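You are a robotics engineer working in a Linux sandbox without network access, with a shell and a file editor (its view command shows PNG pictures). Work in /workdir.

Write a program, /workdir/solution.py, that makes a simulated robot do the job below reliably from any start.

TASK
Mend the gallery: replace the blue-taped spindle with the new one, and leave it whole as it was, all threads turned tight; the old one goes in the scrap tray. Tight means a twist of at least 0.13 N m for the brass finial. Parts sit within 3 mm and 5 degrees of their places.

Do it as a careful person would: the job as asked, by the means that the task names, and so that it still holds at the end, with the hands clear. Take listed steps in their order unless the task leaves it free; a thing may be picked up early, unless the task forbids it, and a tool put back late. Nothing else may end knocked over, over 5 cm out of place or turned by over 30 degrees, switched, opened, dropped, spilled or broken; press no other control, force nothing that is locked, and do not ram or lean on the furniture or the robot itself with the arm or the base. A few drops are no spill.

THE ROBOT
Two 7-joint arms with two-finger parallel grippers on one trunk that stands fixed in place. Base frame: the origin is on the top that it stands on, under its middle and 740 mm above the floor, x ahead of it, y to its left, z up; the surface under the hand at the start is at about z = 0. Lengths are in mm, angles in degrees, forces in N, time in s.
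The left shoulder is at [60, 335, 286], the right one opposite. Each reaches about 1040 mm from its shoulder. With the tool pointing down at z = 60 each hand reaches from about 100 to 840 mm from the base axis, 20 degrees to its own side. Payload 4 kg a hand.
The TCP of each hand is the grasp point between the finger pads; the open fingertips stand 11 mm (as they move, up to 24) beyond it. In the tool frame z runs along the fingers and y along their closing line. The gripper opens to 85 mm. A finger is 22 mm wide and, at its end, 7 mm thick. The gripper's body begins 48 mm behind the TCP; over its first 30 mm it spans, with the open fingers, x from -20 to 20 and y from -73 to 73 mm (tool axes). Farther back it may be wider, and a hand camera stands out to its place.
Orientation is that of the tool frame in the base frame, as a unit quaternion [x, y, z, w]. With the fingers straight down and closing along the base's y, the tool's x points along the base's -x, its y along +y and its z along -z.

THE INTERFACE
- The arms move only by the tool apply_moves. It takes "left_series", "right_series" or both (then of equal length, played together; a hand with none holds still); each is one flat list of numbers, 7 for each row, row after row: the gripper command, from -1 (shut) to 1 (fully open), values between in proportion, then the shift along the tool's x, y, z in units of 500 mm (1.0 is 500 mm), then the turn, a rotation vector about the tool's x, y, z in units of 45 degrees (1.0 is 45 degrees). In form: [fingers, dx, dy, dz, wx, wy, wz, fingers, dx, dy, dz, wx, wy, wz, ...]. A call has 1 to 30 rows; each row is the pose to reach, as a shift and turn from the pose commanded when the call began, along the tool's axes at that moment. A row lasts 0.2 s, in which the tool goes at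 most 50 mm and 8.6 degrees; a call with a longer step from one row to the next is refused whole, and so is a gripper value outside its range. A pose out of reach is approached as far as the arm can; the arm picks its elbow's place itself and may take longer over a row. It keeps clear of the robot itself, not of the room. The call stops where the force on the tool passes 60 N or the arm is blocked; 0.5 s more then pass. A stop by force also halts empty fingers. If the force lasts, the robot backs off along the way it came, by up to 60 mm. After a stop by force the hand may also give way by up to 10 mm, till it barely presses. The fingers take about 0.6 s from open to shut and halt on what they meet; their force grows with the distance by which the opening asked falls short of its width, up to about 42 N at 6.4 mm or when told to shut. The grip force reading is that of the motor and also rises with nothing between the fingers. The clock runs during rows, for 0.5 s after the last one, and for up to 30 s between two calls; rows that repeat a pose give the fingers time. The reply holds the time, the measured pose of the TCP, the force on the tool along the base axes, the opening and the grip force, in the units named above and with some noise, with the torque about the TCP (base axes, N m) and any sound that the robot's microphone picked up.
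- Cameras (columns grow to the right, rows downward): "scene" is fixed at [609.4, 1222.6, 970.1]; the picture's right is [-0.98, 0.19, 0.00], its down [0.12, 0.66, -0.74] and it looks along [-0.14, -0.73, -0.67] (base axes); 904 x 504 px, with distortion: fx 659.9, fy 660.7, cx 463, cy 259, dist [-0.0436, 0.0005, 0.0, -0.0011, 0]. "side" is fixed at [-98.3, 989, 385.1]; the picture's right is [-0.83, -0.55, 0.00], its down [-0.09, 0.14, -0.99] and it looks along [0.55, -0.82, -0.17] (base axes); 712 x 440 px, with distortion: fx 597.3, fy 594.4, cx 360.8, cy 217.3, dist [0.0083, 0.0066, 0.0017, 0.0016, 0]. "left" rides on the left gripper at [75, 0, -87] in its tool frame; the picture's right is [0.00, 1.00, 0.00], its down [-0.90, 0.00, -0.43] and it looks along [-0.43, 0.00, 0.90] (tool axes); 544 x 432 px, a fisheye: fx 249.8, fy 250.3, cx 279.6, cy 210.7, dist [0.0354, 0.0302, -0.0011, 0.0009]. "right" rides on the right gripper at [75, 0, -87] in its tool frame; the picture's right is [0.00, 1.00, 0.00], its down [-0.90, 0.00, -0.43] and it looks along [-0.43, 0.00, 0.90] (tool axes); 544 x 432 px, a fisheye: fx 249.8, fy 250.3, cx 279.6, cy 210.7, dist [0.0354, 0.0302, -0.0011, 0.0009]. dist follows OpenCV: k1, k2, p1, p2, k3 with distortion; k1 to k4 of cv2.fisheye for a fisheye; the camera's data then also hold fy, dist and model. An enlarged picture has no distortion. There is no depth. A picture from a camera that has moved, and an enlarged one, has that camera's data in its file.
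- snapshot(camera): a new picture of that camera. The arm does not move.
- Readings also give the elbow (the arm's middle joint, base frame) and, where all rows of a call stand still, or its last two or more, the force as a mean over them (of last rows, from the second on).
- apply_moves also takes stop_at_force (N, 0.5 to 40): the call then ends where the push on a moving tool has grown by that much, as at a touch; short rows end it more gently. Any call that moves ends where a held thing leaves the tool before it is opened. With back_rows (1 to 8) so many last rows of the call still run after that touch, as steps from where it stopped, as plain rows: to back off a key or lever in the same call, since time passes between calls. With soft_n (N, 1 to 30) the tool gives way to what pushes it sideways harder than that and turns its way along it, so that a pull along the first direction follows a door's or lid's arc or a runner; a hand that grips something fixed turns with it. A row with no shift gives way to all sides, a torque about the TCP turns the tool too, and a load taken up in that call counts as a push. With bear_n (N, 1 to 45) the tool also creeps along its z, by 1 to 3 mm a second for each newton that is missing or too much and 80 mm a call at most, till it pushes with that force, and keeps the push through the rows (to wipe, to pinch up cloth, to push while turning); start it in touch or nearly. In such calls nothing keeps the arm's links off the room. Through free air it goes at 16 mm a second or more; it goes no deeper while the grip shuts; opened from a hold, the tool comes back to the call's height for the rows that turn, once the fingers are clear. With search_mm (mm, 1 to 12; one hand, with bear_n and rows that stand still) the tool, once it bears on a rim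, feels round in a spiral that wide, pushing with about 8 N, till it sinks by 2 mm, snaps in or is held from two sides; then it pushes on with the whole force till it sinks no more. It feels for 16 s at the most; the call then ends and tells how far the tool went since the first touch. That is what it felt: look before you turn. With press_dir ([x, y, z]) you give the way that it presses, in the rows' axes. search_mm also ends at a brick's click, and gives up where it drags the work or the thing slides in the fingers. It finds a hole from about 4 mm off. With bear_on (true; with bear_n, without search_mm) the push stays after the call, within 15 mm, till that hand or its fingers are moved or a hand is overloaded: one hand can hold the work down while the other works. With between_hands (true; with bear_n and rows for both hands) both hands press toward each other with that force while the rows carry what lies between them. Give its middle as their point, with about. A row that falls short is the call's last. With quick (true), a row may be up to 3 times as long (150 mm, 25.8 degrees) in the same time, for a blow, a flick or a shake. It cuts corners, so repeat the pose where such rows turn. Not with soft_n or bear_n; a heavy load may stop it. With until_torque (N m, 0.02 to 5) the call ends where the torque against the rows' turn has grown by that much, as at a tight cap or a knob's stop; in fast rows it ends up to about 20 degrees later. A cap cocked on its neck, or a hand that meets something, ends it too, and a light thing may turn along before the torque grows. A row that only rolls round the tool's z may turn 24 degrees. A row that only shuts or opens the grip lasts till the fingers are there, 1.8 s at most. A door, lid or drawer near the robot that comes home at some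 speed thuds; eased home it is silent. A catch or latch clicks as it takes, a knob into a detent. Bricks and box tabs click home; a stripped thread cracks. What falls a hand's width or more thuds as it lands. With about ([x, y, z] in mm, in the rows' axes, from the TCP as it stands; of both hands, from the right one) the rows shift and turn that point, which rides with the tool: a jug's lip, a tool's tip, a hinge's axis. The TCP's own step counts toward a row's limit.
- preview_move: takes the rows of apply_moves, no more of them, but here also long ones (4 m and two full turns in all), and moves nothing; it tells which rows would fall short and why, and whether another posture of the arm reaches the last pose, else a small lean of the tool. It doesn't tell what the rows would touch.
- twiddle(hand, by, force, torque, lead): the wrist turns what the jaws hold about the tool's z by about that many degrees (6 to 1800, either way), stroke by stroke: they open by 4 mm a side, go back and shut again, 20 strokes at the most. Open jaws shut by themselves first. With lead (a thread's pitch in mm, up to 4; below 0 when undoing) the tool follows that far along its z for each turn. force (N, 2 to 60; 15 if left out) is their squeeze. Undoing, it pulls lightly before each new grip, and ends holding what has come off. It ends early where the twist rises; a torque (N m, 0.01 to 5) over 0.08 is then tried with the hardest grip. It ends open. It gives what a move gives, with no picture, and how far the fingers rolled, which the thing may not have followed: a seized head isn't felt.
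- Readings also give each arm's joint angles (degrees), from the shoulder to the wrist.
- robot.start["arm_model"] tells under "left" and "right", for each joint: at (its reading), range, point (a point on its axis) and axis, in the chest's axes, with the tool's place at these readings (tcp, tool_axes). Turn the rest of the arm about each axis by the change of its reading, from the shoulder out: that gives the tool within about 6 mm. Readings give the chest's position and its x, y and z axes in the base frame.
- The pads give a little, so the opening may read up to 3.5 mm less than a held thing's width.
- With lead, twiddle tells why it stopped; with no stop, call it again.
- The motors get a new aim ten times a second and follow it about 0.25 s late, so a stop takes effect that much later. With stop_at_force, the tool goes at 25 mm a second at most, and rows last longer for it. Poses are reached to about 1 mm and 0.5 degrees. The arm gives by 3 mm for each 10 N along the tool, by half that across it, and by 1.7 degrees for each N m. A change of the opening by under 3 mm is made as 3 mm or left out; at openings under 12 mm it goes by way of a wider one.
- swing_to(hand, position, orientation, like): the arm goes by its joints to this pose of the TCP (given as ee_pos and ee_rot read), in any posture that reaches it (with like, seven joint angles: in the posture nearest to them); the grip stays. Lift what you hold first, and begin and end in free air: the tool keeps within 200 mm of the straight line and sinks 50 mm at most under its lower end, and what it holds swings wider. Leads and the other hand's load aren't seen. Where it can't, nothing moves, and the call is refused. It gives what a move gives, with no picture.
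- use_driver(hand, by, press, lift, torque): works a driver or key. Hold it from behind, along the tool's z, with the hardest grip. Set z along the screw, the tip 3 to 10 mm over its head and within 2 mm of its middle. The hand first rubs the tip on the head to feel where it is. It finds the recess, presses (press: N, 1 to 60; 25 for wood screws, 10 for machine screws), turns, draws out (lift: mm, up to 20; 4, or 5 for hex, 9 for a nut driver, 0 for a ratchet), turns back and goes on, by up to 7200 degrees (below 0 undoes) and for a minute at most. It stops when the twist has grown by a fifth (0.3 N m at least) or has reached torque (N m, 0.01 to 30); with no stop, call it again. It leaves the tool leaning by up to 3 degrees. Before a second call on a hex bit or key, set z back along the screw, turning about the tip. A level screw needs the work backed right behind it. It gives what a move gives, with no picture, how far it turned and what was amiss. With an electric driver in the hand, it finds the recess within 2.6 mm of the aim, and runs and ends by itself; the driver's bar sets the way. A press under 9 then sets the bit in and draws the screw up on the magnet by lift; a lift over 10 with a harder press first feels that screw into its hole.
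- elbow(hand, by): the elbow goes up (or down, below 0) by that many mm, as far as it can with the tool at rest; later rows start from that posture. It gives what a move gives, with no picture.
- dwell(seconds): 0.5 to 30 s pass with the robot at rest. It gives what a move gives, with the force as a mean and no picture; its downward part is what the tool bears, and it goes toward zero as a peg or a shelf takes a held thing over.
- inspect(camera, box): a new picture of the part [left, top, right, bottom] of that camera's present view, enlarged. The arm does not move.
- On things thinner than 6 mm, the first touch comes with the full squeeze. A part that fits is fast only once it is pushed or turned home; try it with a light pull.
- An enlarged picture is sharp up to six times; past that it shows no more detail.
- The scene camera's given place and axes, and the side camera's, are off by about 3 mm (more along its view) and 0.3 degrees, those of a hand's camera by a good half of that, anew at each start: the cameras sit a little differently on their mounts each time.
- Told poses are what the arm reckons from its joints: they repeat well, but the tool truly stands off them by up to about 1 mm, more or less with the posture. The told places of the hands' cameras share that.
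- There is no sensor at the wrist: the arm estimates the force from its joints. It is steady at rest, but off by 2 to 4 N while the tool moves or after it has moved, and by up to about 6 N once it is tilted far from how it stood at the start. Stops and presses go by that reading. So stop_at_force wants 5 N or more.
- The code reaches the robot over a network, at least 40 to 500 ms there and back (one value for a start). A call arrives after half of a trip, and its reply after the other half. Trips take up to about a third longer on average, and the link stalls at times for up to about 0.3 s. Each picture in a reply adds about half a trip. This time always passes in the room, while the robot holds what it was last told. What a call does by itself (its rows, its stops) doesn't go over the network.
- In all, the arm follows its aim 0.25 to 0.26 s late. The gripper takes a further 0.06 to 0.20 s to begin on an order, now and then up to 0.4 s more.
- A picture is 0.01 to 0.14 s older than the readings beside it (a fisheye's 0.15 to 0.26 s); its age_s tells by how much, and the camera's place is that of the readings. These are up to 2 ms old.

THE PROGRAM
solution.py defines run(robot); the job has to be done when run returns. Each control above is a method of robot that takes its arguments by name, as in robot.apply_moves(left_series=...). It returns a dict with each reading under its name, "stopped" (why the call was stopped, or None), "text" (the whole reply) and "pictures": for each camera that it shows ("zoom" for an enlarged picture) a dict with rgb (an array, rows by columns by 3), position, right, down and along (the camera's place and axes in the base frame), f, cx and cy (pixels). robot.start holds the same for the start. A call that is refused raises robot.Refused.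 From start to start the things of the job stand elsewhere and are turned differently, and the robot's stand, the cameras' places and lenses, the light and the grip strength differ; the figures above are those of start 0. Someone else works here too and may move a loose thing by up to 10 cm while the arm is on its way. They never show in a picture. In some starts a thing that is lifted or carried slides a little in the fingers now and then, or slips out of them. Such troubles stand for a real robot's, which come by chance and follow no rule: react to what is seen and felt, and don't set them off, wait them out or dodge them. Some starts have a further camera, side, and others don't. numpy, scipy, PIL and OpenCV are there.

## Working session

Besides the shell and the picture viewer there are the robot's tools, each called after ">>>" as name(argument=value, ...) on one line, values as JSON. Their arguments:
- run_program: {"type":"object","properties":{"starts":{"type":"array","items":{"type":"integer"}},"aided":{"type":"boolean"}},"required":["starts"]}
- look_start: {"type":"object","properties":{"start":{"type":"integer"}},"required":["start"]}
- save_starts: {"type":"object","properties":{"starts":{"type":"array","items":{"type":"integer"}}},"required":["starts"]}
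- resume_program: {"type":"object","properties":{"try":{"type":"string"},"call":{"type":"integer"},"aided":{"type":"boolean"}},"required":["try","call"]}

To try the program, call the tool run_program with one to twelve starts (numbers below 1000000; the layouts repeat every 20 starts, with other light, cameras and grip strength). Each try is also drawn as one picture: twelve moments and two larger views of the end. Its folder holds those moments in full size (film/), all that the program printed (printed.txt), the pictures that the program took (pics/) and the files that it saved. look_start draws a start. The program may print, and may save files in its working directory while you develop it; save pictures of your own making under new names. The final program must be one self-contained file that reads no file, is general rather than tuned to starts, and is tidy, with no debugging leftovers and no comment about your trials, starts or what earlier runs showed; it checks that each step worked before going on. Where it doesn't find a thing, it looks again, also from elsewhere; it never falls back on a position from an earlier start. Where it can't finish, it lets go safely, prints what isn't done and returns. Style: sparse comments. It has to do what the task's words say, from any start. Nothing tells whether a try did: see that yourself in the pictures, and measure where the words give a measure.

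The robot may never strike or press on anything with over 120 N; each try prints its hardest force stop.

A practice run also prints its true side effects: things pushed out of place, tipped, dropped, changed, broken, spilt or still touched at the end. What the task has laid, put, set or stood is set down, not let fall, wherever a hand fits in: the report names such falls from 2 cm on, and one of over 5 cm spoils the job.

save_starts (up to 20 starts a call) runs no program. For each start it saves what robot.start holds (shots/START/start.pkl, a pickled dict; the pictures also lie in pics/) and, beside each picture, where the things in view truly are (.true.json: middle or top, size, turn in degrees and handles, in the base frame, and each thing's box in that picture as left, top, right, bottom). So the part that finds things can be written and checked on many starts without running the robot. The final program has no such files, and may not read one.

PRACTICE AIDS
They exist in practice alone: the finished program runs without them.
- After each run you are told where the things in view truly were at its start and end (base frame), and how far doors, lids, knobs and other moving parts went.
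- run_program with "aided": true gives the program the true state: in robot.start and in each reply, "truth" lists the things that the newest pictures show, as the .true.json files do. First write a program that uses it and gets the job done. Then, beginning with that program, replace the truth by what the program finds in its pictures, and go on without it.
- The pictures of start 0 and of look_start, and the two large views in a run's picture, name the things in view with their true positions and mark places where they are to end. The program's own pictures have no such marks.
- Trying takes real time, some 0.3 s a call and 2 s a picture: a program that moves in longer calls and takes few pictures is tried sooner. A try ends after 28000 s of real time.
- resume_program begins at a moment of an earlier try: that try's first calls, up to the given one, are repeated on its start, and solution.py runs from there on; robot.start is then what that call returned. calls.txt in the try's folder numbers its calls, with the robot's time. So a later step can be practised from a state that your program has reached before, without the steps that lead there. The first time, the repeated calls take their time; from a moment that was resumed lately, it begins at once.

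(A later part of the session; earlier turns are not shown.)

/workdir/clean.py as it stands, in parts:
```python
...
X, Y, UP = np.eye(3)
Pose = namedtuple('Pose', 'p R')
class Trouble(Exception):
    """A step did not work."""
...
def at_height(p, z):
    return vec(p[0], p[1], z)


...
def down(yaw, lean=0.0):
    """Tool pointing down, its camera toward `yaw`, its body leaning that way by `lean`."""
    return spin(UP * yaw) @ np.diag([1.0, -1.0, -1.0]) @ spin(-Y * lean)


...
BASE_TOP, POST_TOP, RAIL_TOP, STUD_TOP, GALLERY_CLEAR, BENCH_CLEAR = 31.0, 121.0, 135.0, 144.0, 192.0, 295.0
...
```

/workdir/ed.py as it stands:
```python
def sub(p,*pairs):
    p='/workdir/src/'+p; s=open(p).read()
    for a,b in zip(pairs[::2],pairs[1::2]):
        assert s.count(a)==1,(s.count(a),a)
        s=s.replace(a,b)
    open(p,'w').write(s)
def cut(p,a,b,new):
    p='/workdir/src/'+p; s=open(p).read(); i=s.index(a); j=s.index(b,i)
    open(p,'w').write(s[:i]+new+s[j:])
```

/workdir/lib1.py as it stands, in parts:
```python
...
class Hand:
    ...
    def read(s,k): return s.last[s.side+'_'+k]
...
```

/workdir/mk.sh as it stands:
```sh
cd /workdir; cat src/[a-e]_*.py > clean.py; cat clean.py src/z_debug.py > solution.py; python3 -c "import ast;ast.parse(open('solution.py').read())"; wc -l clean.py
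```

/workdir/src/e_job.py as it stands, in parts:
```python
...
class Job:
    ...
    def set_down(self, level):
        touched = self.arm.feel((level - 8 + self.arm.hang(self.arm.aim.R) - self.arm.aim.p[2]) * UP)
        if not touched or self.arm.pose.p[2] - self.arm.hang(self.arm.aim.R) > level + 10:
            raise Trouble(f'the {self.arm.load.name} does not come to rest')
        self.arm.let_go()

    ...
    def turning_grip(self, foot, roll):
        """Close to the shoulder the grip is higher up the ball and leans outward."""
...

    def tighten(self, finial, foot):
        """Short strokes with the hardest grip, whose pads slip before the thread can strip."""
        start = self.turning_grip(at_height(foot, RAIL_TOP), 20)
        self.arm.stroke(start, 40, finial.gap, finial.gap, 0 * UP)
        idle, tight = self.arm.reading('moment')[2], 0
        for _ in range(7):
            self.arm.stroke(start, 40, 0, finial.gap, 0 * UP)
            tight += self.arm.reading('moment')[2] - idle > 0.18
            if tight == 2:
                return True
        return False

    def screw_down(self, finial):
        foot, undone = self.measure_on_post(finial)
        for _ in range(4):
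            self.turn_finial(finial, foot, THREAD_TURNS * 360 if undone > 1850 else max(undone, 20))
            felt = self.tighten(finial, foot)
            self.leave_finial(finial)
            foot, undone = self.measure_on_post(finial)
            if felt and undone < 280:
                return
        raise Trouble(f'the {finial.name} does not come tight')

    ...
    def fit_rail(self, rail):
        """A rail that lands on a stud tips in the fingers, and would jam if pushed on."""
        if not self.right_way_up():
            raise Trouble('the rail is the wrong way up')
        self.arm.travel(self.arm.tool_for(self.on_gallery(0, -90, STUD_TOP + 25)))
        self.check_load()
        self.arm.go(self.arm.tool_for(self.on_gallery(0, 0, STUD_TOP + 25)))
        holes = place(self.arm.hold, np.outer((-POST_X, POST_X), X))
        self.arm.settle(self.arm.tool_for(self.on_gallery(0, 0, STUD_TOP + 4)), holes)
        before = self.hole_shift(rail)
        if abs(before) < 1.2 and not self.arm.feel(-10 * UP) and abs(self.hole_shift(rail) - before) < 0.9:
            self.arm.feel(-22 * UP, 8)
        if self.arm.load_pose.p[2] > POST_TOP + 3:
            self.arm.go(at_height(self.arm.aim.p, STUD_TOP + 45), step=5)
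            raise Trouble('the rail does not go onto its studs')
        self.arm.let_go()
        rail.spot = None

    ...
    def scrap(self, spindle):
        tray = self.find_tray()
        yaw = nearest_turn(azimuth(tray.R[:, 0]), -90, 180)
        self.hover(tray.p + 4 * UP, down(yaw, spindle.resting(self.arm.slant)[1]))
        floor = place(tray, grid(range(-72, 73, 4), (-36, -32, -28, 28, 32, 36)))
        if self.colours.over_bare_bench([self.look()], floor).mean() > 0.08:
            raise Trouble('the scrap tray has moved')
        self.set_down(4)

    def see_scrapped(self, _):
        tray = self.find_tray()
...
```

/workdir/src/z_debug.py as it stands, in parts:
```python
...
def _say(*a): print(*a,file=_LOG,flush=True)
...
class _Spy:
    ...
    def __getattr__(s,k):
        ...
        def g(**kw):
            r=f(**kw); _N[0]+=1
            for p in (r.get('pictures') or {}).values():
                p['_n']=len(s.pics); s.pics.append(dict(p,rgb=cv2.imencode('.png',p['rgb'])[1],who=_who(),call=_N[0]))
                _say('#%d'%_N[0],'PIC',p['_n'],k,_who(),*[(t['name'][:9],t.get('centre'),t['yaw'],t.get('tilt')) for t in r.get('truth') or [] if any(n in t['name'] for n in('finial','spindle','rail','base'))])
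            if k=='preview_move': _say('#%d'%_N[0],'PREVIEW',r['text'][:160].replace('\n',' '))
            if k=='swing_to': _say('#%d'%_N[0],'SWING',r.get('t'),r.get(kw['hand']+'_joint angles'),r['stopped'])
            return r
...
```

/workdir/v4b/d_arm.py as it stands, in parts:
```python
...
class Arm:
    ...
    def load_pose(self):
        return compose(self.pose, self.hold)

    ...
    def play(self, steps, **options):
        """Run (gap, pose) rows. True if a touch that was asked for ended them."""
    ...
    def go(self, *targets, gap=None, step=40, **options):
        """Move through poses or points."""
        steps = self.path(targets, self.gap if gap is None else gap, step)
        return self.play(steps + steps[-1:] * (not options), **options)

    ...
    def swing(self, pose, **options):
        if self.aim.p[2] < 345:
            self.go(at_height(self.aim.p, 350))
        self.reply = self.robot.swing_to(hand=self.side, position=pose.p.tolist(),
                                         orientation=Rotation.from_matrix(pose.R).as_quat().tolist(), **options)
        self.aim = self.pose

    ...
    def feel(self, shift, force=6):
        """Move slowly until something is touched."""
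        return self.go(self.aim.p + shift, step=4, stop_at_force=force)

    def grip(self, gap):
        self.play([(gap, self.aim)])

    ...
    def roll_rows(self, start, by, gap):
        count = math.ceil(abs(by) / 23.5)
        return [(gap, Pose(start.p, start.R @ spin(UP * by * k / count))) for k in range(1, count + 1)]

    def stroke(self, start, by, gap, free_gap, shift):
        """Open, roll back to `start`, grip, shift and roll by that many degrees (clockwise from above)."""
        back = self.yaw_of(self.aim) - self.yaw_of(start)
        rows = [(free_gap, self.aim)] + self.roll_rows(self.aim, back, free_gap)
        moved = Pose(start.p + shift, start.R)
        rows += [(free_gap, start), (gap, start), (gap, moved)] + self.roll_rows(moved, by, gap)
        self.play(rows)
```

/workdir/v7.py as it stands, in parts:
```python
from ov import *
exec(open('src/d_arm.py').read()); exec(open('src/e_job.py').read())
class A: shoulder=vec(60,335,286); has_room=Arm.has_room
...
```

>>> run_program(starts=[106,108], aided=true)

```text
start 106: the program ran to its end; ended at 401 s after 176 calls; force stops 0; side effects: none; picture: runs/037_start106/film.png
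truly, at the start (base frame, mm): spindle middle [416.0, 290.0, 76.0], turned -180.0 degrees; spindle middle [372.0, 290.0, 76.0], turned -180.0 degrees; spindle middle [543.0, 353.0, 67.0], turned 176.0 degrees; spindle middle [284.0, 290.0, 76.0], turned -180.0 degrees; top rail middle [350.0, 290.0, 128.0], turned 180.0 degrees; brass finial middle [462.0, 290.0, 155.0], turned -180.0 degrees; brass finial middle [238.0, 290.0, 155.0], turned -180.0 degrees; blue-taped spindle middle [328.0, 290.0, 76.0], turned -180.0 degrees; scrap tray top [664.0, 249.0, 4.0], turned -171.0 degrees; broad diamond middle [375.0, -22.0, 10.0], turned -86.0 degrees; broad diamond middle [470.0, 25.0, 10.0], turned -83.0 degrees; broad diamond middle [280.0, 25.0, 10.0], turned -96.0 degrees; broad diamond middle [470.0, -70.0, 10.0], turned -99.0 degrees; broad diamond middle [280.0, -70.0, 10.0], turned -82.0 degrees; parquetry leaflet middle [639.0, -90.0, 133.0], turned -90.0 degrees; ten-sided frame middle [335.0, -250.0, 12.0], turned -90.0 degrees
truly, at the end (base frame, mm): spindle middle [417.0, 290.0, 76.0], turned 179.0 degrees; spindle middle [372.0, 290.0, 76.0], turned 179.0 degrees; spindle middle [543.0, 353.0, 67.0], turned 176.0 degrees; spindle middle [284.0, 290.0, 76.0], turned 180.0 degrees; top rail middle [350.0, 290.0, 128.0], turned 180.0 degrees; brass finial middle [462.0, 289.0, 155.0], turned 158.0 degrees; brass finial middle [238.0, 291.0, 155.0], turned 157.0 degrees; blue-taped spindle middle [328.0, 290.0, 76.0], turned 180.0 degrees; scrap tray top [664.0, 249.0, 4.0], turned -171.0 degrees; gallery base middle [350.0, 290.0, 77.0], turned 180.0 degrees; broad diamond middle [280.0, 25.0, 10.0], turned -96.0 degrees; spindle block middle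 [543.0, 353.0, 11.0], turned 176.0 degrees; ten-sided frame middle [335.0, -250.0, 12.0], turned -90.0 degrees; broad diamond middle [375.0, -22.0, 10.0], turned -86.0 degrees; broad diamond middle [470.0, 25.0, 10.0], turned -83.0 degrees; broad diamond middle [280.0, -70.0, 10.0], turned -82.0 degrees
far finial initial [-180.0] dwell .5 [0.1, 0.09, 0.1, 0.09] dwell 3 [0.11, 0.1, 0.1]
 cw 0.06 [-0.02, -0.03] open [-0.07, -0.06] [158.0] 0.1
 cw 0.1 [0.05, 0.06] open [0.01, 0.01] [158.0] 0.1
 cw 0.09 [-0.09, -0.11] open [-0.12, -0.11] [157.0] 0.0
 ccw -0.19 [-0.19] open [-0.19] [-178.0]
 ccw -0.15 [-0.15] open [-0.01] [-138.0]
 cw loose 0.13 [0.08, 0.11] open [0.1, 0.11] [-178.0]
 tw 0.05 148.6 the twist at the wrist rose to the torque asked for 2.0 [178.0]
 tw 0.13 161.0 the twist at the wrist rose to the torque asked for 2.0 [170.0]
 tw 0.2 173.3 the twist at the wrist rose to the torque asked for 2.0 [164.0]
 tw 0.3 185.7 the twist at the wrist rose to the torque asked for 1.0 [160.0]
 cw 0.07 [0.01, 0.0] open [-0.07, -0.07] [158.0]
 cw -0.01 [-0.09, -0.07] open [-0.08, -0.06] [158.0]
near finial initial [180.0] dwell .5 [-0.02, -0.03, -0.03, -0.04] dwell 3 [-0.04, -0.03, -0.04]
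 cw 0.11 [0.05, 0.02] open [-0.11, -0.11] [158.0] 0.0
 cw 0.23 [0.1, 0.11] open [0.04, 0.04] [158.0] 0.1
 cw 0.08 [-0.09, -0.09] open [-0.13, -0.13] [157.0] 0.0
 ccw -0.02 [0.03] open [0.03] [-169.0]
 ccw -0.17 [-0.13] open [-0.16] [-128.0]
 cw loose -0.15 [-0.14, -0.14] open [-0.11, -0.12] [-168.0]
 tw 0.05 333.0 the twist at the wrist rose to the torque asked for 2.0 [-180.0]
 tw 0.13 345.4 the twist at the wrist rose to the torque asked for 1.0 [170.0]
 tw 0.2 357.8 the twist at the wrist rose to the torque asked for 2.0 [165.0]
 tw 0.3 370.2 the twist at the wrist rose to the torque asked for 1.0 [160.0]
 cw 0.12 [-0.02, -0.01] open [-0.07, -0.09] [158.0]
 cw 0.03 [-0.25, -0.04] open [-0.19, -0.18] [157.0]

start 108: the program ran to its end; ended at 434 s after 177 calls; force stops 0; side effects: none; picture: runs/037_start108/film.png
truly, at the start (base frame, mm): spindle middle [366.0, 290.0, 76.0], turned -180.0 degrees; spindle middle [322.0, 290.0, 76.0], turned -180.0 degrees; spindle middle [504.0, 334.0, 67.0], turned -171.0 degrees; spindle middle [234.0, 290.0, 76.0], turned -180.0 degrees; top rail middle [300.0, 290.0, 128.0], turned 180.0 degrees; brass finial middle [412.0, 290.0, 155.0], turned -180.0 degrees; brass finial middle [188.0, 290.0, 155.0], turned -180.0 degrees; blue-taped spindle middle [278.0, 290.0, 76.0], turned -180.0 degrees; scrap tray top [616.0, 227.0, 4.0], turned 178.0 degrees; broad diamond middle [420.0, 25.0, 10.0], turned -83.0 degrees; broad diamond middle [325.0, -22.0, 10.0], turned -86.0 degrees; broad diamond middle [420.0, -70.0, 10.0], turned -99.0 degrees; parquetry leaflet middle [589.0, -90.0, 133.0], turned -90.0 degrees; broad diamond middle [230.0, 25.0, 10.0], turned -96.0 degrees; broad diamond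 middle [230.0, -70.0, 10.0], turned -82.0 degrees; gallery base middle [300.0, 290.0, 77.0], turned -180.0 degrees
truly, at the end (base frame, mm): spindle middle [366.0, 290.0, 76.0], turned 179.0 degrees; spindle middle [322.0, 290.0, 76.0], turned 180.0 degrees; spindle middle [504.0, 334.0, 67.0], turned -171.0 degrees; spindle middle [234.0, 290.0, 76.0], turned 180.0 degrees; top rail middle [300.0, 290.0, 128.0], turned 180.0 degrees; brass finial middle [412.0, 289.0, 155.0], turned 157.0 degrees; brass finial middle [188.0, 291.0, 155.0], turned 153.0 degrees; blue-taped spindle middle [278.0, 290.0, 76.0], turned 180.0 degrees; scrap tray top [616.0, 227.0, 4.0], turned 178.0 degrees; gallery base middle [300.0, 290.0, 77.0], turned 180.0 degrees; broad diamond middle [230.0, 25.0, 10.0], turned -96.0 degrees; spindle block middle [504.0, 334.0, 11.0], turned -171.0 degrees; ten-sided frame middle [285.0, -250.0, 12.0], turned -90.0 degrees; broad diamond middle [325.0, -22.0, 10.0], turned -86.0 degrees; broad diamond middle [420.0, 25.0, 10.0], turned -83.0 degrees; slim diamond middle [420.0, -430.0, 10.0], turned -99.0 degrees
far finial initial [-180.0] dwell .5 [-0.09, -0.09, -0.08, -0.08] dwell 3 [-0.08, -0.08, -0.08]
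 cw 0.18 [0.08, 0.08] open [0.03, 0.03] [157.0] 0.1
 cw 0.11 [0.0, 0.03] open [-0.04, -0.04] [157.0] 0.0
 cw 0.05 [-0.03, -0.04] open [-0.08, -0.08] [156.0] 0.0
 ccw 0.08 [0.09] open [0.07] [179.0]
 ccw -0.12 [-0.12] open [-0.14] [-140.0]
 cw loose -0.06 [-0.08, -0.07] open [-0.07, -0.07] [180.0]
 tw 0.05 162.5 the twist at the wrist rose to the torque asked for 1.0 [177.0]
 tw 0.13 175.3 the twist at the wrist rose to the torque asked for 2.0 [170.0]
 tw 0.2 188.1 the twist at the wrist rose to the torque asked for 2.0 [165.0]
 tw 0.3 200.9 the twist at the wrist rose to the torque asked for 2.0 [159.0]
 cw 0.18 [0.1, 0.07] open [0.0, 0.0] [157.0]
 cw 0.04 [-0.01, -0.01] open [-0.09, -0.08] [157.0]
near finial initial [180.0] dwell .5 [-0.08, -0.08, -0.08, -0.08] dwell 3 [-0.08, -0.08, -0.08]
 cw 0.27 [0.08, 0.06] open [-0.02, -0.02] [156.0] 0.1
 cw 0.37 [0.17, 0.13] open [0.04, 0.04] [154.0] 0.0
 cw 0.19 [0.06, 0.04] open [-0.06, -0.06] [153.0] 0.1
 ccw -0.12 [-0.09] open [-0.02] [-175.0]
 ccw -0.05 [-0.05] open [0.01] [-135.0]
 cw loose -0.02 [-0.02, -0.02] open [0.03, 0.04] [-175.0]
 tw 0.05 361.1 the twist at the wrist rose to the torque asked for 2.0 [180.0]
 tw 0.13 374.0 the twist at the wrist rose to the torque asked for 2.0 [169.0]
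 tw 0.2 386.9 the twist at the wrist rose to the torque asked for 2.0 [164.0]
 tw 0.3 399.7 the twist at the wrist rose to the torque asked for 2.0 [158.0]
 cw 0.25 [0.1, 0.07] open [-0.01, -0.01] [153.0]
 cw 0.44 [0.24, 0.22] open [0.14, 0.15] [153.0]
```

```bash
cd /workdir && python3 - <<'E'
from ed import *
cut('e_job.py','    def tighten(self','    def screw_down(',
'''    def tighten(self, finial, foot):
        """Short strokes, until the wrist feels about twice the twist that counts as tight."""
        self.arm.grip(finial.gap)
        for _ in range(7):
            self.arm.go(self.turning_grip(at_height(foot, RAIL_TOP), 25))
            if self.arm.twist(50, 0.25):
                return True
        return False

''')
sub('d_arm.py',
"""        if self.aim.p[2] < 345:
            self.go(at_height(self.aim.p, 350))
""","""        if self.aim.p[2] < BENCH_CLEAR:
            self.go(at_height(self.aim.p, 350))
""",
"""        rows += [(free_gap, start), (gap, start), (gap, moved)] + self.roll_rows(moved, by, gap)
        self.play(rows)
""","""        rows += [(free_gap, start), (gap, start), (gap, moved)] + self.roll_rows(moved, by, gap)
        self.play(rows)

    def twist(self, by, torque):
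        \"\"\"Grip, turn and let go; whether the twist rose to that torque.\"\"\"
        self.reply = self.robot.twiddle(hand=self.side, by=by, force=40, torque=torque)
        self.aim, self.gap = self.pose, self.width
        return 'torque asked for' in (self.reply['stopped'] or '')
""")
sub('e_job.py',
"""            raise Trouble('the scrap tray has moved')
        self.set_down(4)
""","""            raise Trouble('the scrap tray has moved')
        self.set_down(4)
        self.arm.go(Pose(tray.p + 160 * UP, down(yaw)))
""",
"""            self.arm.feel(-22 * UP, 8)
        if self.arm.load_pose.p[2] > POST_TOP + 3:
""","""            self.arm.feel(-22 * UP, 8)
            if self.arm.load_pose.p[2] > POST_TOP + 2:
                self.arm.feel(-12 * UP, 10)
        if self.arm.load_pose.p[2] > POST_TOP + 6:
""")
s=open('src/z_debug.py').read()
s=s.replace("            if k=='swing_to':","            if k=='twiddle': _say('#%d'%_N[0],'TWIDDLE',r.get('t'),r.get('fingers rolled'),r.get('left_ee_pos'),r.get('left_joint angles'),r['stopped'])\n            if k=='swing_to':")
open('src/z_debug.py','w').write(s)
E
sed -i 's/if self.aim.p\[2\] < BENCH_CLEAR:\n            self.go(at_height(self.aim.p, 350))//' src/d_arm.py; grep -n "def swing" -A6 src/d_arm.py; sh mk.sh
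```

```text
117:    def swing(self, pose, **options):
118-        if self.aim.p[2] < BENCH_CLEAR:
119-            self.go(at_height(self.aim.p, 350))
120-        self.reply = self.robot.swing_to(hand=self.side, position=pose.p.tolist(),
121-                                         orientation=Rotation.from_matrix(pose.R).as_quat().tolist(), **options)
122-        self.aim = self.pose
123-
1505 clean.py
```

```bash
cd /workdir && python3 - <<'E'
from ed import *
sub('d_arm.py',"""        if self.aim.p[2] < BENCH_CLEAR:
            self.go(at_height(self.aim.p, 350))
""","""        if self.aim.p[2] < 345:
            self.go(at_height(self.aim.p, 350))
""")
E
sh mk.sh
```

```text
1505 clean.py
```

>>> run_program(starts=[112,113,114,115,116,117,118,119,120,122,125,127])

```text
start 112: the program ran to its end; ended at 930 s after 347 calls; force stops 0; side effects: none; picture: runs/038_start112/film.png
truly, at the start (base frame, mm): spindle middle [416.0, 290.0, 76.0], turned -180.0 degrees; spindle middle [372.0, 290.0, 76.0], turned -180.0 degrees; spindle middle [550.0, 336.0, 67.0], turned -176.0 degrees; spindle middle [284.0, 290.0, 76.0], turned -180.0 degrees; top rail middle [350.0, 290.0, 128.0], turned 180.0 degrees; brass finial middle [462.0, 290.0, 155.0], turned -180.0 degrees; brass finial middle [238.0, 290.0, 155.0], turned -180.0 degrees; blue-taped spindle middle [328.0, 290.0, 76.0], turned -180.0 degrees; scrap tray top [658.0, 245.0, 4.0], turned -177.0 degrees; broad diamond middle [375.0, -22.0, 10.0], turned -86.0 degrees; broad diamond middle [470.0, 25.0, 10.0], turned -83.0 degrees; broad diamond middle [280.0, 25.0, 10.0], turned -96.0 degrees; broad diamond middle [470.0, -70.0, 10.0], turned -99.0 degrees; broad diamond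 middle [280.0, -70.0, 10.0], turned -82.0 degrees; parquetry leaflet middle [639.0, -90.0, 133.0], turned -90.0 degrees; gallery base middle [350.0, 290.0, 77.0], turned -180.0 degrees
truly, at the end (base frame, mm): spindle middle [416.0, 290.0, 76.0], turned -180.0 degrees; spindle middle [372.0, 290.0, 76.0], turned -179.0 degrees; spindle middle [328.0, 290.0, 76.0], turned -175.0 degrees; spindle middle [284.0, 289.0, 76.0], turned -178.0 degrees; top rail middle [349.0, 289.0, 128.0], turned -180.0 degrees; brass finial middle [462.0, 291.0, 155.0], turned -125.0 degrees; brass finial middle [238.0, 289.0, 155.0], turned -129.0 degrees; blue-taped spindle middle [658.0, 246.0, 12.0], turned 2.0 degrees; scrap tray top [658.0, 245.0, 4.0], turned -177.0 degrees; gallery base middle [350.0, 290.0, 77.0], turned -180.0 degrees; spindle block middle [550.0, 336.0, 11.0], turned -176.0 degrees; ten-sided frame middle [335.0, -250.0, 12.0], turned -90.0 degrees; slim diamond middle [375.0, -478.0, 10.0], turned -86.0 degrees; slim diamond middle [470.0, -430.0, 10.0], turned -99.0 degrees; scrap tray middle [658.0, 245.0, 18.0], turned -177.0 degrees

start 113: the program ran to its end; ended at 1045 s after 365 calls; force stops 0; side effects: none; picture: runs/038_start113/film.png
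truly, at the start (base frame, mm): spindle middle [366.0, 340.0, 76.0], turned -180.0 degrees; spindle middle [322.0, 340.0, 76.0], turned -180.0 degrees; spindle middle [513.0, 348.0, 67.0], turned -167.0 degrees; spindle middle [234.0, 340.0, 76.0], turned -180.0 degrees; top rail middle [300.0, 340.0, 128.0], turned 180.0 degrees; brass finial middle [412.0, 340.0, 155.0], turned -180.0 degrees; brass finial middle [188.0, 340.0, 155.0], turned -180.0 degrees; blue-taped spindle middle [278.0, 340.0, 76.0], turned -180.0 degrees; scrap tray top [630.0, 338.0, 4.0], turned -176.0 degrees; broad diamond middle [325.0, 28.0, 10.0], turned -86.0 degrees; broad diamond middle [420.0, 75.0, 10.0], turned -83.0 degrees; broad diamond middle [420.0, -20.0, 10.0], turned -99.0 degrees; parquetry leaflet middle [589.0, -40.0, 133.0], turned -90.0 degrees; broad diamond middle [230.0, 75.0, 10.0], turned -96.0 degrees; broad diamond middle [230.0, -20.0, 10.0], turned -82.0 degrees; gallery base middle [300.0, 340.0, 77.0], turned -180.0 degrees
truly, at the end (base frame, mm): spindle middle [367.0, 341.0, 76.0], turned -179.0 degrees; spindle middle [323.0, 340.0, 76.0], turned 180.0 degrees; spindle middle [279.0, 340.0, 76.0], turned -165.0 degrees; spindle middle [235.0, 339.0, 76.0], turned -180.0 degrees; top rail middle [301.0, 340.0, 128.0], turned -180.0 degrees; brass finial middle [413.0, 341.0, 155.0], turned -119.0 degrees; brass finial middle [189.0, 339.0, 155.0], turned -154.0 degrees; blue-taped spindle middle [627.0, 337.0, 12.0], turned 7.0 degrees; scrap tray top [630.0, 338.0, 4.0], turned -176.0 degrees; gallery base middle [301.0, 340.0, 77.0], turned -180.0 degrees; spindle block middle [513.0, 348.0, 11.0], turned -167.0 degrees; slim diamond middle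 [420.0, -380.0, 10.0], turned -99.0 degrees; ten-sided frame middle [285.0, -200.0, 12.0], turned -90.0 degrees; scrap tray middle [630.0, 338.0, 18.0], turned -176.0 degrees; slim diamond middle [325.0, -428.0, 10.0], turned -86.0 degrees; broad diamond middle [420.0, 75.0, 10.0], turned -83.0 degrees

start 114: the program ran to its end; ended at 915 s after 364 calls; force stops 0; side effects: none; picture: runs/038_start114/film.png
truly, at the start (base frame, mm): spindle middle [366.0, 290.0, 76.0], turned -180.0 degrees; spindle middle [322.0, 290.0, 76.0], turned -180.0 degrees; spindle middle [496.0, 355.0, 67.0], turned -175.0 degrees; spindle middle [234.0, 290.0, 76.0], turned -180.0 degrees; top rail middle [300.0, 290.0, 128.0], turned 180.0 degrees; brass finial middle [412.0, 290.0, 155.0], turned -180.0 degrees; brass finial middle [188.0, 290.0, 155.0], turned -180.0 degrees; blue-taped spindle middle [278.0, 290.0, 76.0], turned -180.0 degrees; scrap tray top [619.0, 238.0, 4.0], turned -175.0 degrees; broad diamond middle [420.0, 25.0, 10.0], turned -83.0 degrees; broad diamond middle [325.0, -22.0, 10.0], turned -86.0 degrees; parquetry leaflet middle [589.0, -90.0, 133.0], turned -90.0 degrees; broad diamond middle [230.0, 25.0, 10.0], turned -96.0 degrees; broad diamond middle [420.0, -70.0, 10.0], turned -99.0 degrees; gallery base middle [300.0, 290.0, 77.0], turned -180.0 degrees; broad diamond middle [230.0, -70.0, 10.0], turned -82.0 degrees
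truly, at the end (base frame, mm): spindle middle [365.0, 290.0, 76.0], turned -180.0 degrees; spindle middle [321.0, 290.0, 76.0], turned -180.0 degrees; spindle middle [277.0, 290.0, 76.0], turned -175.0 degrees; spindle middle [233.0, 290.0, 76.0], turned -179.0 degrees; top rail middle [299.0, 290.0, 128.0], turned -180.0 degrees; brass finial middle [411.0, 291.0, 155.0], turned -126.0 degrees; brass finial middle [187.0, 289.0, 155.0], turned -158.0 degrees; blue-taped spindle middle [612.0, 241.0, 12.0], turned 5.0 degrees; scrap tray top [619.0, 238.0, 4.0], turned -175.0 degrees; gallery base middle [299.0, 290.0, 77.0], turned -180.0 degrees; spindle block middle [496.0, 355.0, 11.0], turned -175.0 degrees; ten-sided frame middle [285.0, -250.0, 12.0], turned -90.0 degrees; scrap tray middle [619.0, 238.0, 18.0], turned -175.0 degrees; slim diamond middle [420.0, -430.0, 10.0], turned -99.0 degrees; slim diamond middle [325.0, -478.0, 10.0], turned -86.0 degrees

start 115: the program ran to its end; ended at 920 s after 348 calls; force stops 0; side effects: none; picture: runs/038_start115/film.png
truly, at the start (base frame, mm): spindle middle [416.0, 290.0, 76.0], turned -180.0 degrees; spindle middle [372.0, 290.0, 76.0], turned -180.0 degrees; spindle middle [497.0, 206.0, 67.0], turned -178.0 degrees; spindle middle [284.0, 290.0, 76.0], turned -180.0 degrees; top rail middle [350.0, 290.0, 128.0], turned 180.0 degrees; brass finial middle [462.0, 290.0, 155.0], turned -180.0 degrees; brass finial middle [238.0, 290.0, 155.0], turned -180.0 degrees; blue-taped spindle middle [328.0, 290.0, 76.0], turned -180.0 degrees; scrap tray top [671.0, 282.0, 4.0], turned 172.0 degrees; broad diamond middle [375.0, -22.0, 10.0], turned -86.0 degrees; broad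 diamond middle [470.0, 25.0, 10.0], turned -83.0 degrees; broad diamond middle [280.0, 25.0, 10.0], turned -96.0 degrees; broad diamond middle [470.0, -70.0, 10.0], turned -99.0 degrees; broad diamond middle [280.0, -70.0, 10.0], turned -82.0 degrees; parquetry leaflet middle [639.0, -90.0, 133.0], turned -90.0 degrees; gallery base middle [350.0, 290.0, 77.0], turned -180.0 degrees
truly, at the end (base frame, mm): spindle middle [417.0, 290.0, 76.0], turned -180.0 degrees; spindle middle [373.0, 290.0, 76.0], turned -179.0 degrees; spindle middle [329.0, 289.0, 76.0], turned -177.0 degrees; spindle middle [285.0, 289.0, 76.0], turned -179.0 degrees; top rail middle [351.0, 289.0, 128.0], turned -180.0 degrees; brass finial middle [463.0, 290.0, 155.0], turned -123.0 degrees; brass finial middle [239.0, 289.0, 155.0], turned -124.0 degrees; blue-taped spindle middle [663.0, 281.0, 12.0], turned -7.0 degrees; scrap tray top [671.0, 282.0, 4.0], turned 172.0 degrees; gallery base middle [351.0, 290.0, 77.0], turned -180.0 degrees; spindle block middle [497.0, 206.0, 11.0], turned -178.0 degrees; ten-sided frame middle [335.0, -250.0, 12.0], turned -90.0 degrees; slim diamond middle [375.0, -478.0, 10.0], turned -86.0 degrees; slim diamond middle [470.0, -430.0, 10.0], turned -99.0 degrees; scrap tray middle [671.0, 282.0, 18.0], turned 172.0 degrees

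start 116: the program ran to its end; ended at 1059 s after 343 calls; force stops 0; side effects: none; picture: runs/038_start116/film.png
truly, at the start (base frame, mm): spindle middle [416.0, 290.0, 76.0], turned -180.0 degrees; spindle middle [372.0, 290.0, 76.0], turned -180.0 degrees; spindle middle [548.0, 264.0, 67.0], turned 178.0 degrees; spindle middle [284.0, 290.0, 76.0], turned -180.0 degrees; top rail middle [350.0, 290.0, 128.0], turned 180.0 degrees; brass finial middle [462.0, 290.0, 155.0], turned -180.0 degrees; brass finial middle [238.0, 290.0, 155.0], turned -180.0 degrees; blue-taped spindle middle [328.0, 290.0, 76.0], turned -180.0 degrees; scrap tray top [674.0, 283.0, 4.0], turned 175.0 degrees; broad diamond middle [375.0, -22.0, 10.0], turned -86.0 degrees; broad diamond middle [280.0, 25.0, 10.0], turned -96.0 degrees; broad diamond middle [470.0, 25.0, 10.0], turned -83.0 degrees; broad diamond middle [280.0, -70.0, 10.0], turned -82.0 degrees; broad diamond middle [470.0, -70.0, 10.0], turned -99.0 degrees; gallery base middle [350.0, 290.0, 77.0], turned -180.0 degrees; parquetry leaflet middle [639.0, -90.0, 133.0], turned -90.0 degrees
truly, at the end (base frame, mm): spindle middle [415.0, 290.0, 76.0], turned 179.0 degrees; spindle middle [371.0, 290.0, 76.0], turned 179.0 degrees; spindle middle [327.0, 290.0, 76.0], turned 177.0 degrees; spindle middle [283.0, 290.0, 76.0], turned -179.0 degrees; top rail middle [348.0, 289.0, 128.0], turned 180.0 degrees; brass finial middle [461.0, 290.0, 155.0], turned -124.0 degrees; brass finial middle [237.0, 290.0, 155.0], turned -126.0 degrees; blue-taped spindle middle [672.0, 286.0, 12.0], turned -7.0 degrees; scrap tray top [674.0, 283.0, 4.0], turned 175.0 degrees; gallery base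 middle [349.0, 290.0, 77.0], turned -180.0 degrees; spindle block middle [548.0, 264.0, 11.0], turned 178.0 degrees; ten-sided frame middle [335.0, -250.0, 12.0], turned -90.0 degrees; slim diamond middle [375.0, -478.0, 10.0], turned -86.0 degrees; slim diamond middle [470.0, -430.0, 10.0], turned -99.0 degrees; scrap tray middle [674.0, 283.0, 18.0], turned 175.0 degrees

start 117: the program ran to its end; ended at 1125 s after 381 calls; force stops 0; side effects: none; picture: runs/038_start117/film.png
truly, at the start (base frame, mm): spindle middle [416.0, 290.0, 76.0], turned -180.0 degrees; spindle middle [372.0, 290.0, 76.0], turned -180.0 degrees; spindle middle [465.0, 207.0, 67.0], turned 176.0 degrees; spindle middle [284.0, 290.0, 76.0], turned -180.0 degrees; top rail middle [350.0, 290.0, 128.0], turned 180.0 degrees; brass finial middle [462.0, 290.0, 155.0], turned -180.0 degrees; brass finial middle [238.0, 290.0, 155.0], turned -180.0 degrees; blue-taped spindle middle [328.0, 290.0, 76.0], turned -180.0 degrees; scrap tray top [662.0, 247.0, 4.0], turned 177.0 degrees; broad diamond middle [375.0, -22.0, 10.0], turned -86.0 degrees; broad diamond middle [470.0, 25.0, 10.0], turned -83.0 degrees; broad diamond middle [280.0, 25.0, 10.0], turned -96.0 degrees; broad diamond middle [470.0, -70.0, 10.0], turned -99.0 degrees; broad diamond middle [280.0, -70.0, 10.0], turned -82.0 degrees; gallery base middle [350.0, 290.0, 77.0], turned -180.0 degrees; spindle block middle [465.0, 207.0, 11.0], turned 176.0 degrees
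truly, at the end (base frame, mm): spindle middle [417.0, 291.0, 76.0], turned -179.0 degrees; spindle middle [373.0, 290.0, 76.0], turned -179.0 degrees; spindle middle [329.0, 290.0, 76.0], turned 177.0 degrees; spindle middle [285.0, 289.0, 76.0], turned -180.0 degrees; top rail middle [351.0, 290.0, 128.0], turned -180.0 degrees; brass finial middle [463.0, 291.0, 155.0], turned 146.0 degrees; brass finial middle [239.0, 289.0, 155.0], turned -139.0 degrees; blue-taped spindle middle [658.0, 249.0, 12.0], turned -4.0 degrees; scrap tray top [662.0, 247.0, 4.0], turned 177.0 degrees; gallery base middle [351.0, 290.0, 77.0], turned -180.0 degrees; spindle block middle [465.0, 207.0, 11.0], turned 176.0 degrees; ten-sided frame middle [335.0, -250.0, 12.0], turned -90.0 degrees; slim diamond middle [375.0, -478.0, 10.0], turned -86.0 degrees; slim diamond middle [470.0, -430.0, 10.0], turned -99.0 degrees; scrap tray middle [662.0, 247.0, 18.0], turned 177.0 degrees
FAILED bring far finial | something is in the way to the far finial | t 660.6 #240
FAILED measure_on_post far finial | the far finial is not where it should be | t 672.4 #246

start 118: the program ran to its end; ended at 1145 s after 400 calls; force stops 0; side effects: none; picture: runs/038_start118/film.png
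truly, at the start (base frame, mm): spindle middle [416.0, 290.0, 76.0], turned -180.0 degrees; spindle middle [372.0, 290.0, 76.0], turned -180.0 degrees; spindle middle [565.0, 276.0, 67.0], turned -172.0 degrees; spindle middle [284.0, 290.0, 76.0], turned -180.0 degrees; top rail middle [350.0, 290.0, 128.0], turned 180.0 degrees; brass finial middle [462.0, 290.0, 155.0], turned -180.0 degrees; brass finial middle [238.0, 290.0, 155.0], turned -180.0 degrees; blue-taped spindle middle [328.0, 290.0, 76.0], turned -180.0 degrees; scrap tray top [683.0, 224.0, 4.0], turned -177.0 degrees; broad diamond middle [375.0, -22.0, 10.0], turned -86.0 degrees; broad diamond middle [280.0, 25.0, 10.0], turned -96.0 degrees; broad diamond middle [470.0, 25.0, 10.0], turned -83.0 degrees; broad diamond middle [280.0, -70.0, 10.0], turned -82.0 degrees; broad diamond middle [470.0, -70.0, 10.0], turned -99.0 degrees; parquetry leaflet middle [639.0, -90.0, 133.0], turned -90.0 degrees; gallery base middle [350.0, 290.0, 77.0], turned -180.0 degrees
truly, at the end (base frame, mm): spindle middle [417.0, 291.0, 76.0], turned -180.0 degrees; spindle middle [373.0, 291.0, 76.0], turned -180.0 degrees; spindle middle [329.0, 291.0, 76.0], turned -171.0 degrees; spindle middle [285.0, 291.0, 76.0], turned 180.0 degrees; top rail middle [351.0, 291.0, 128.0], turned -180.0 degrees; brass finial middle [463.0, 291.0, 155.0], turned -124.0 degrees; brass finial middle [239.0, 290.0, 155.0], turned 21.0 degrees; blue-taped spindle middle [680.0, 225.0, 12.0], turned 4.0 degrees; scrap tray top [683.0, 224.0, 4.0], turned -177.0 degrees; gallery base middle [351.0, 290.0, 77.0], turned -180.0 degrees; spindle block middle [565.0, 276.0, 11.0], turned -172.0 degrees; ten-sided frame middle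 [335.0, -250.0, 12.0], turned -90.0 degrees; slim diamond middle [375.0, -478.0, 10.0], turned -86.0 degrees; slim diamond middle [470.0, -430.0, 10.0], turned -99.0 degrees
FAILED bring near finial | the near finial slipped out of the fingers | t 383.9 #119
FAILED bring rail | the rail does not go onto its studs | t 582.5 #214
FAILED see_rail_home rail | the rail is not where it should be | t 611.4 #229

start 119: the program ran to its end; ended at 1002 s after 353 calls; force stops 0; side effects: none; picture: runs/038_start119/film.png
truly, at the start (base frame, mm): spindle middle [416.0, 290.0, 76.0], turned -180.0 degrees; spindle middle [372.0, 290.0, 76.0], turned -180.0 degrees; spindle middle [482.0, 216.0, 67.0], turned -177.0 degrees; spindle middle [284.0, 290.0, 76.0], turned -180.0 degrees; top rail middle [350.0, 290.0, 128.0], turned 180.0 degrees; brass finial middle [462.0, 290.0, 155.0], turned -180.0 degrees; brass finial middle [238.0, 290.0, 155.0], turned -180.0 degrees; blue-taped spindle middle [328.0, 290.0, 76.0], turned -180.0 degrees; scrap tray top [678.0, 251.0, 4.0], turned -179.0 degrees; broad diamond middle [375.0, -22.0, 10.0], turned -86.0 degrees; broad diamond middle [280.0, 25.0, 10.0], turned -96.0 degrees; broad diamond middle [470.0, 25.0, 10.0], turned -83.0 degrees; broad diamond middle [280.0, -70.0, 10.0], turned -82.0 degrees; broad diamond middle [470.0, -70.0, 10.0], turned -99.0 degrees; spindle block middle [482.0, 216.0, 11.0], turned -177.0 degrees; gallery base middle [350.0, 290.0, 77.0], turned -180.0 degrees
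truly, at the end (base frame, mm): spindle middle [417.0, 291.0, 76.0], turned -180.0 degrees; spindle middle [373.0, 291.0, 76.0], turned -180.0 degrees; spindle middle [329.0, 291.0, 76.0], turned -177.0 degrees; spindle middle [285.0, 291.0, 76.0], turned -180.0 degrees; top rail middle [351.0, 291.0, 128.0], turned -180.0 degrees; brass finial middle [463.0, 291.0, 155.0], turned -123.0 degrees; brass finial middle [239.0, 291.0, 155.0], turned -129.0 degrees; blue-taped spindle middle [677.0, 253.0, 12.0], turned 3.0 degrees; scrap tray top [678.0, 251.0, 4.0], turned -179.0 degrees; gallery base middle [351.0, 291.0, 77.0], turned -180.0 degrees; spindle block middle [482.0, 216.0, 11.0], turned -177.0 degrees; ten-sided frame middle [335.0, -250.0, 12.0], turned -90.0 degrees; slim diamond middle [375.0, -478.0, 10.0], turned -86.0 degrees; slim diamond middle [470.0, -430.0, 10.0], turned -99.0 degrees; scrap tray middle [678.0, 251.0, 18.0], turned -179.0 degrees

start 120: the program ran to its end; ended at 931 s after 344 calls; force stops 0; side effects: none; picture: runs/038_start120/film.png
truly, at the start (base frame, mm): spindle middle [416.0, 390.0, 76.0], turned -180.0 degrees; spindle middle [372.0, 390.0, 76.0], turned -180.0 degrees; spindle middle [522.0, 302.0, 67.0], turned 144.0 degrees; spindle middle [284.0, 390.0, 76.0], turned -180.0 degrees; top rail middle [350.0, 390.0, 128.0], turned 180.0 degrees; brass finial middle [462.0, 390.0, 155.0], turned -180.0 degrees; brass finial middle [238.0, 390.0, 155.0], turned -180.0 degrees; blue-taped spindle middle [328.0, 390.0, 76.0], turned -180.0 degrees; scrap tray top [668.0, 390.0, 4.0], turned -179.0 degrees; broad diamond middle [375.0, 78.0, 10.0], turned -86.0 degrees; broad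 diamond middle [280.0, 30.0, 10.0], turned -82.0 degrees; broad diamond middle [470.0, 30.0, 10.0], turned -99.0 degrees; broad diamond middle [280.0, 125.0, 10.0], turned -96.0 degrees; broad diamond middle [470.0, 125.0, 10.0], turned -83.0 degrees; gallery base middle [350.0, 390.0, 77.0], turned -180.0 degrees; parquetry leaflet middle [639.0, 10.0, 133.0], turned -90.0 degrees
truly, at the end (base frame, mm): spindle middle [416.0, 391.0, 76.0], turned 180.0 degrees; spindle middle [372.0, 390.0, 76.0], turned -180.0 degrees; spindle middle [329.0, 390.0, 76.0], turned 144.0 degrees; spindle middle [285.0, 389.0, 76.0], turned -180.0 degrees; top rail middle [351.0, 390.0, 128.0], turned -180.0 degrees; brass finial middle [463.0, 391.0, 155.0], turned -122.0 degrees; brass finial middle [239.0, 389.0, 155.0], turned -129.0 degrees; blue-taped spindle middle [667.0, 391.0, 12.0], turned 0.0 degrees; scrap tray top [668.0, 390.0, 4.0], turned -179.0 degrees; gallery base middle [351.0, 390.0, 77.0], turned -180.0 degrees; spindle block middle [522.0, 302.0, 11.0], turned 144.0 degrees; slim diamond middle [375.0, -378.0, 10.0], turned -86.0 degrees; broad diamond middle [470.0, 125.0, 10.0], turned -83.0 degrees; broad diamond middle [280.0, 125.0, 10.0], turned -96.0 degrees; slim diamond middle [470.0, -330.0, 10.0], turned -99.0 degrees; ten-sided frame middle [335.0, -150.0, 12.0], turned -90.0 degrees

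start 122: the program ran to its end; ended at 1042 s after 362 calls; force stops 0; side effects: none; picture: runs/038_start122/film.png
truly, at the start (base frame, mm): spindle middle [366.0, 440.0, 76.0], turned -180.0 degrees; spindle middle [322.0, 440.0, 76.0], turned -180.0 degrees; spindle middle [399.0, 353.0, 67.0], turned 148.0 degrees; spindle middle [234.0, 440.0, 76.0], turned -180.0 degrees; top rail middle [300.0, 440.0, 128.0], turned 180.0 degrees; brass finial middle [412.0, 440.0, 155.0], turned -180.0 degrees; brass finial middle [188.0, 440.0, 155.0], turned -180.0 degrees; blue-taped spindle middle [278.0, 440.0, 76.0], turned -180.0 degrees; scrap tray top [619.0, 380.0, 4.0], turned -176.0 degrees; gallery base middle [300.0, 440.0, 77.0], turned -180.0 degrees; spindle block middle [399.0, 353.0, 11.0], turned 148.0 degrees; parquetry leaflet middle [589.0, 60.0, 133.0], turned -90.0 degrees; broad diamond middle [420.0, 80.0, 10.0], turned -99.0 degrees; broad diamond middle [325.0, 128.0, 10.0], turned -86.0 degrees; scrap tray middle [619.0, 380.0, 18.0], turned -176.0 degrees; broad diamond middle [420.0, 175.0, 10.0], turned -83.0 degrees
truly, at the end (base frame, mm): spindle middle [367.0, 441.0, 76.0], turned 179.0 degrees; spindle middle [323.0, 440.0, 76.0], turned 180.0 degrees; spindle middle [279.0, 440.0, 76.0], turned 147.0 degrees; spindle middle [235.0, 440.0, 76.0], turned 180.0 degrees; top rail middle [301.0, 441.0, 128.0], turned -180.0 degrees; brass finial middle [413.0, 441.0, 155.0], turned -121.0 degrees; brass finial middle [189.0, 440.0, 155.0], turned -129.0 degrees; blue-taped spindle middle [617.0, 381.0, 12.0], turned 5.0 degrees; scrap tray top [620.0, 380.0, 4.0], turned -176.0 degrees; spindle block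 middle [399.0, 353.0, 11.0], turned 148.0 degrees; gallery base middle [301.0, 440.0, 77.0], turned -180.0 degrees; broad diamond middle [420.0, 175.0, 10.0], turned -83.0 degrees; slim diamond middle [325.0, -328.0, 10.0], turned -86.0 degrees; broad diamond middle [325.0, 128.0, 10.0], turned -86.0 degrees; broad diamond middle [230.0, 175.0, 10.0], turned -96.0 degrees; slim diamond middle [420.0, -280.0, 10.0], turned -99.0 degrees

start 125: the program ran to its end; ended at 963 s after 367 calls; force stops 0; side effects: none; picture: runs/038_start125/film.png
truly, at the start (base frame, mm): spindle middle [366.0, 290.0, 76.0], turned -180.0 degrees; spindle middle [322.0, 290.0, 76.0], turned -180.0 degrees; spindle middle [511.0, 226.0, 67.0], turned 168.0 degrees; spindle middle [234.0, 290.0, 76.0], turned -180.0 degrees; top rail middle [300.0, 290.0, 128.0], turned 180.0 degrees; brass finial middle [412.0, 290.0, 155.0], turned -180.0 degrees; brass finial middle [188.0, 290.0, 155.0], turned -180.0 degrees; blue-taped spindle middle [278.0, 290.0, 76.0], turned -180.0 degrees; scrap tray top [621.0, 266.0, 4.0], turned -178.0 degrees; parquetry leaflet middle [589.0, -90.0, 133.0], turned -90.0 degrees; broad diamond middle [420.0, 25.0, 10.0], turned -83.0 degrees; broad diamond middle [420.0, -70.0, 10.0], turned -99.0 degrees; broad diamond middle [325.0, -22.0, 10.0], turned -86.0 degrees; spindle block middle [511.0, 226.0, 11.0], turned 168.0 degrees; gallery base middle [300.0, 290.0, 77.0], turned -180.0 degrees; broad diamond middle [230.0, 25.0, 10.0], turned -96.0 degrees
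truly, at the end (base frame, mm): spindle middle [367.0, 291.0, 76.0], turned -179.0 degrees; spindle middle [323.0, 290.0, 76.0], turned -179.0 degrees; spindle middle [279.0, 290.0, 76.0], turned 168.0 degrees; spindle middle [235.0, 290.0, 76.0], turned -179.0 degrees; top rail middle [301.0, 290.0, 128.0], turned -180.0 degrees; brass finial middle [413.0, 291.0, 155.0], turned -125.0 degrees; brass finial middle [189.0, 289.0, 155.0], turned -152.0 degrees; blue-taped spindle middle [619.0, 268.0, 12.0], turned 3.0 degrees; scrap tray top [621.0, 266.0, 4.0], turned -178.0 degrees; gallery base middle [301.0, 290.0, 77.0], turned -180.0 degrees; spindle block middle [511.0, 226.0, 11.0], turned 168.0 degrees; ten-sided frame middle [285.0, -250.0, 12.0], turned -90.0 degrees; scrap tray middle [621.0, 266.0, 18.0], turned -178.0 degrees; slim diamond middle [420.0, -430.0, 10.0], turned -99.0 degrees; slim diamond middle [325.0, -478.0, 10.0], turned -86.0 degrees

start 127: the program ran to its end; ended at 1069 s after 389 calls; force stops 0; side effects: none; picture: runs/038_start127/film.png
truly, at the start (base frame, mm): spindle middle [366.0, 390.0, 76.0], turned -180.0 degrees; spindle middle [322.0, 390.0, 76.0], turned -180.0 degrees; spindle middle [438.0, 305.0, 67.0], turned -180.0 degrees; spindle middle [234.0, 390.0, 76.0], turned -180.0 degrees; top rail middle [300.0, 390.0, 128.0], turned 180.0 degrees; brass finial middle [412.0, 390.0, 155.0], turned -180.0 degrees; brass finial middle [188.0, 390.0, 155.0], turned -180.0 degrees; blue-taped spindle middle [278.0, 390.0, 76.0], turned -180.0 degrees; scrap tray top [627.0, 374.0, 4.0], turned -176.0 degrees; parquetry leaflet middle [589.0, 10.0, 133.0], turned -90.0 degrees; gallery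 base middle [300.0, 390.0, 77.0], turned -180.0 degrees; broad diamond middle [325.0, 78.0, 10.0], turned -86.0 degrees; broad diamond middle [420.0, 30.0, 10.0], turned -99.0 degrees; broad diamond middle [420.0, 125.0, 10.0], turned -83.0 degrees; broad diamond middle [230.0, 30.0, 10.0], turned -82.0 degrees; broad diamond middle [230.0, 125.0, 10.0], turned -96.0 degrees
truly, at the end (base frame, mm): spindle middle [365.0, 390.0, 76.0], turned -180.0 degrees; spindle middle [321.0, 390.0, 76.0], turned -180.0 degrees; spindle middle [277.0, 390.0, 76.0], turned -179.0 degrees; spindle middle [233.0, 390.0, 76.0], turned -179.0 degrees; top rail middle [300.0, 390.0, 128.0], turned -180.0 degrees; brass finial middle [411.0, 391.0, 155.0], turned -117.0 degrees; brass finial middle [187.0, 389.0, 155.0], turned -156.0 degrees; blue-taped spindle middle [625.0, 377.0, 12.0], turned 4.0 degrees; scrap tray top [627.0, 374.0, 4.0], turned -176.0 degrees; gallery base middle [299.0, 390.0, 77.0], turned -180.0 degrees; spindle block middle [438.0, 305.0, 11.0], turned -180.0 degrees; broad diamond middle [420.0, 125.0, 10.0], turned -83.0 degrees; slim diamond middle [325.0, -378.0, 10.0], turned -86.0 degrees; slim diamond middle [420.0, -330.0, 10.0], turned -99.0 degrees; scrap tray middle [627.0, 374.0, 18.0], turned -176.0 degrees; slim diamond middle [420.0, -425.0, 10.0], turned -83.0 degrees
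FAILED bring far finial | the far finial is not between the fingers | t 626.1 #243
FAILED measure_on_post far finial | the far finial is not where it should be | t 636.7 #249
```

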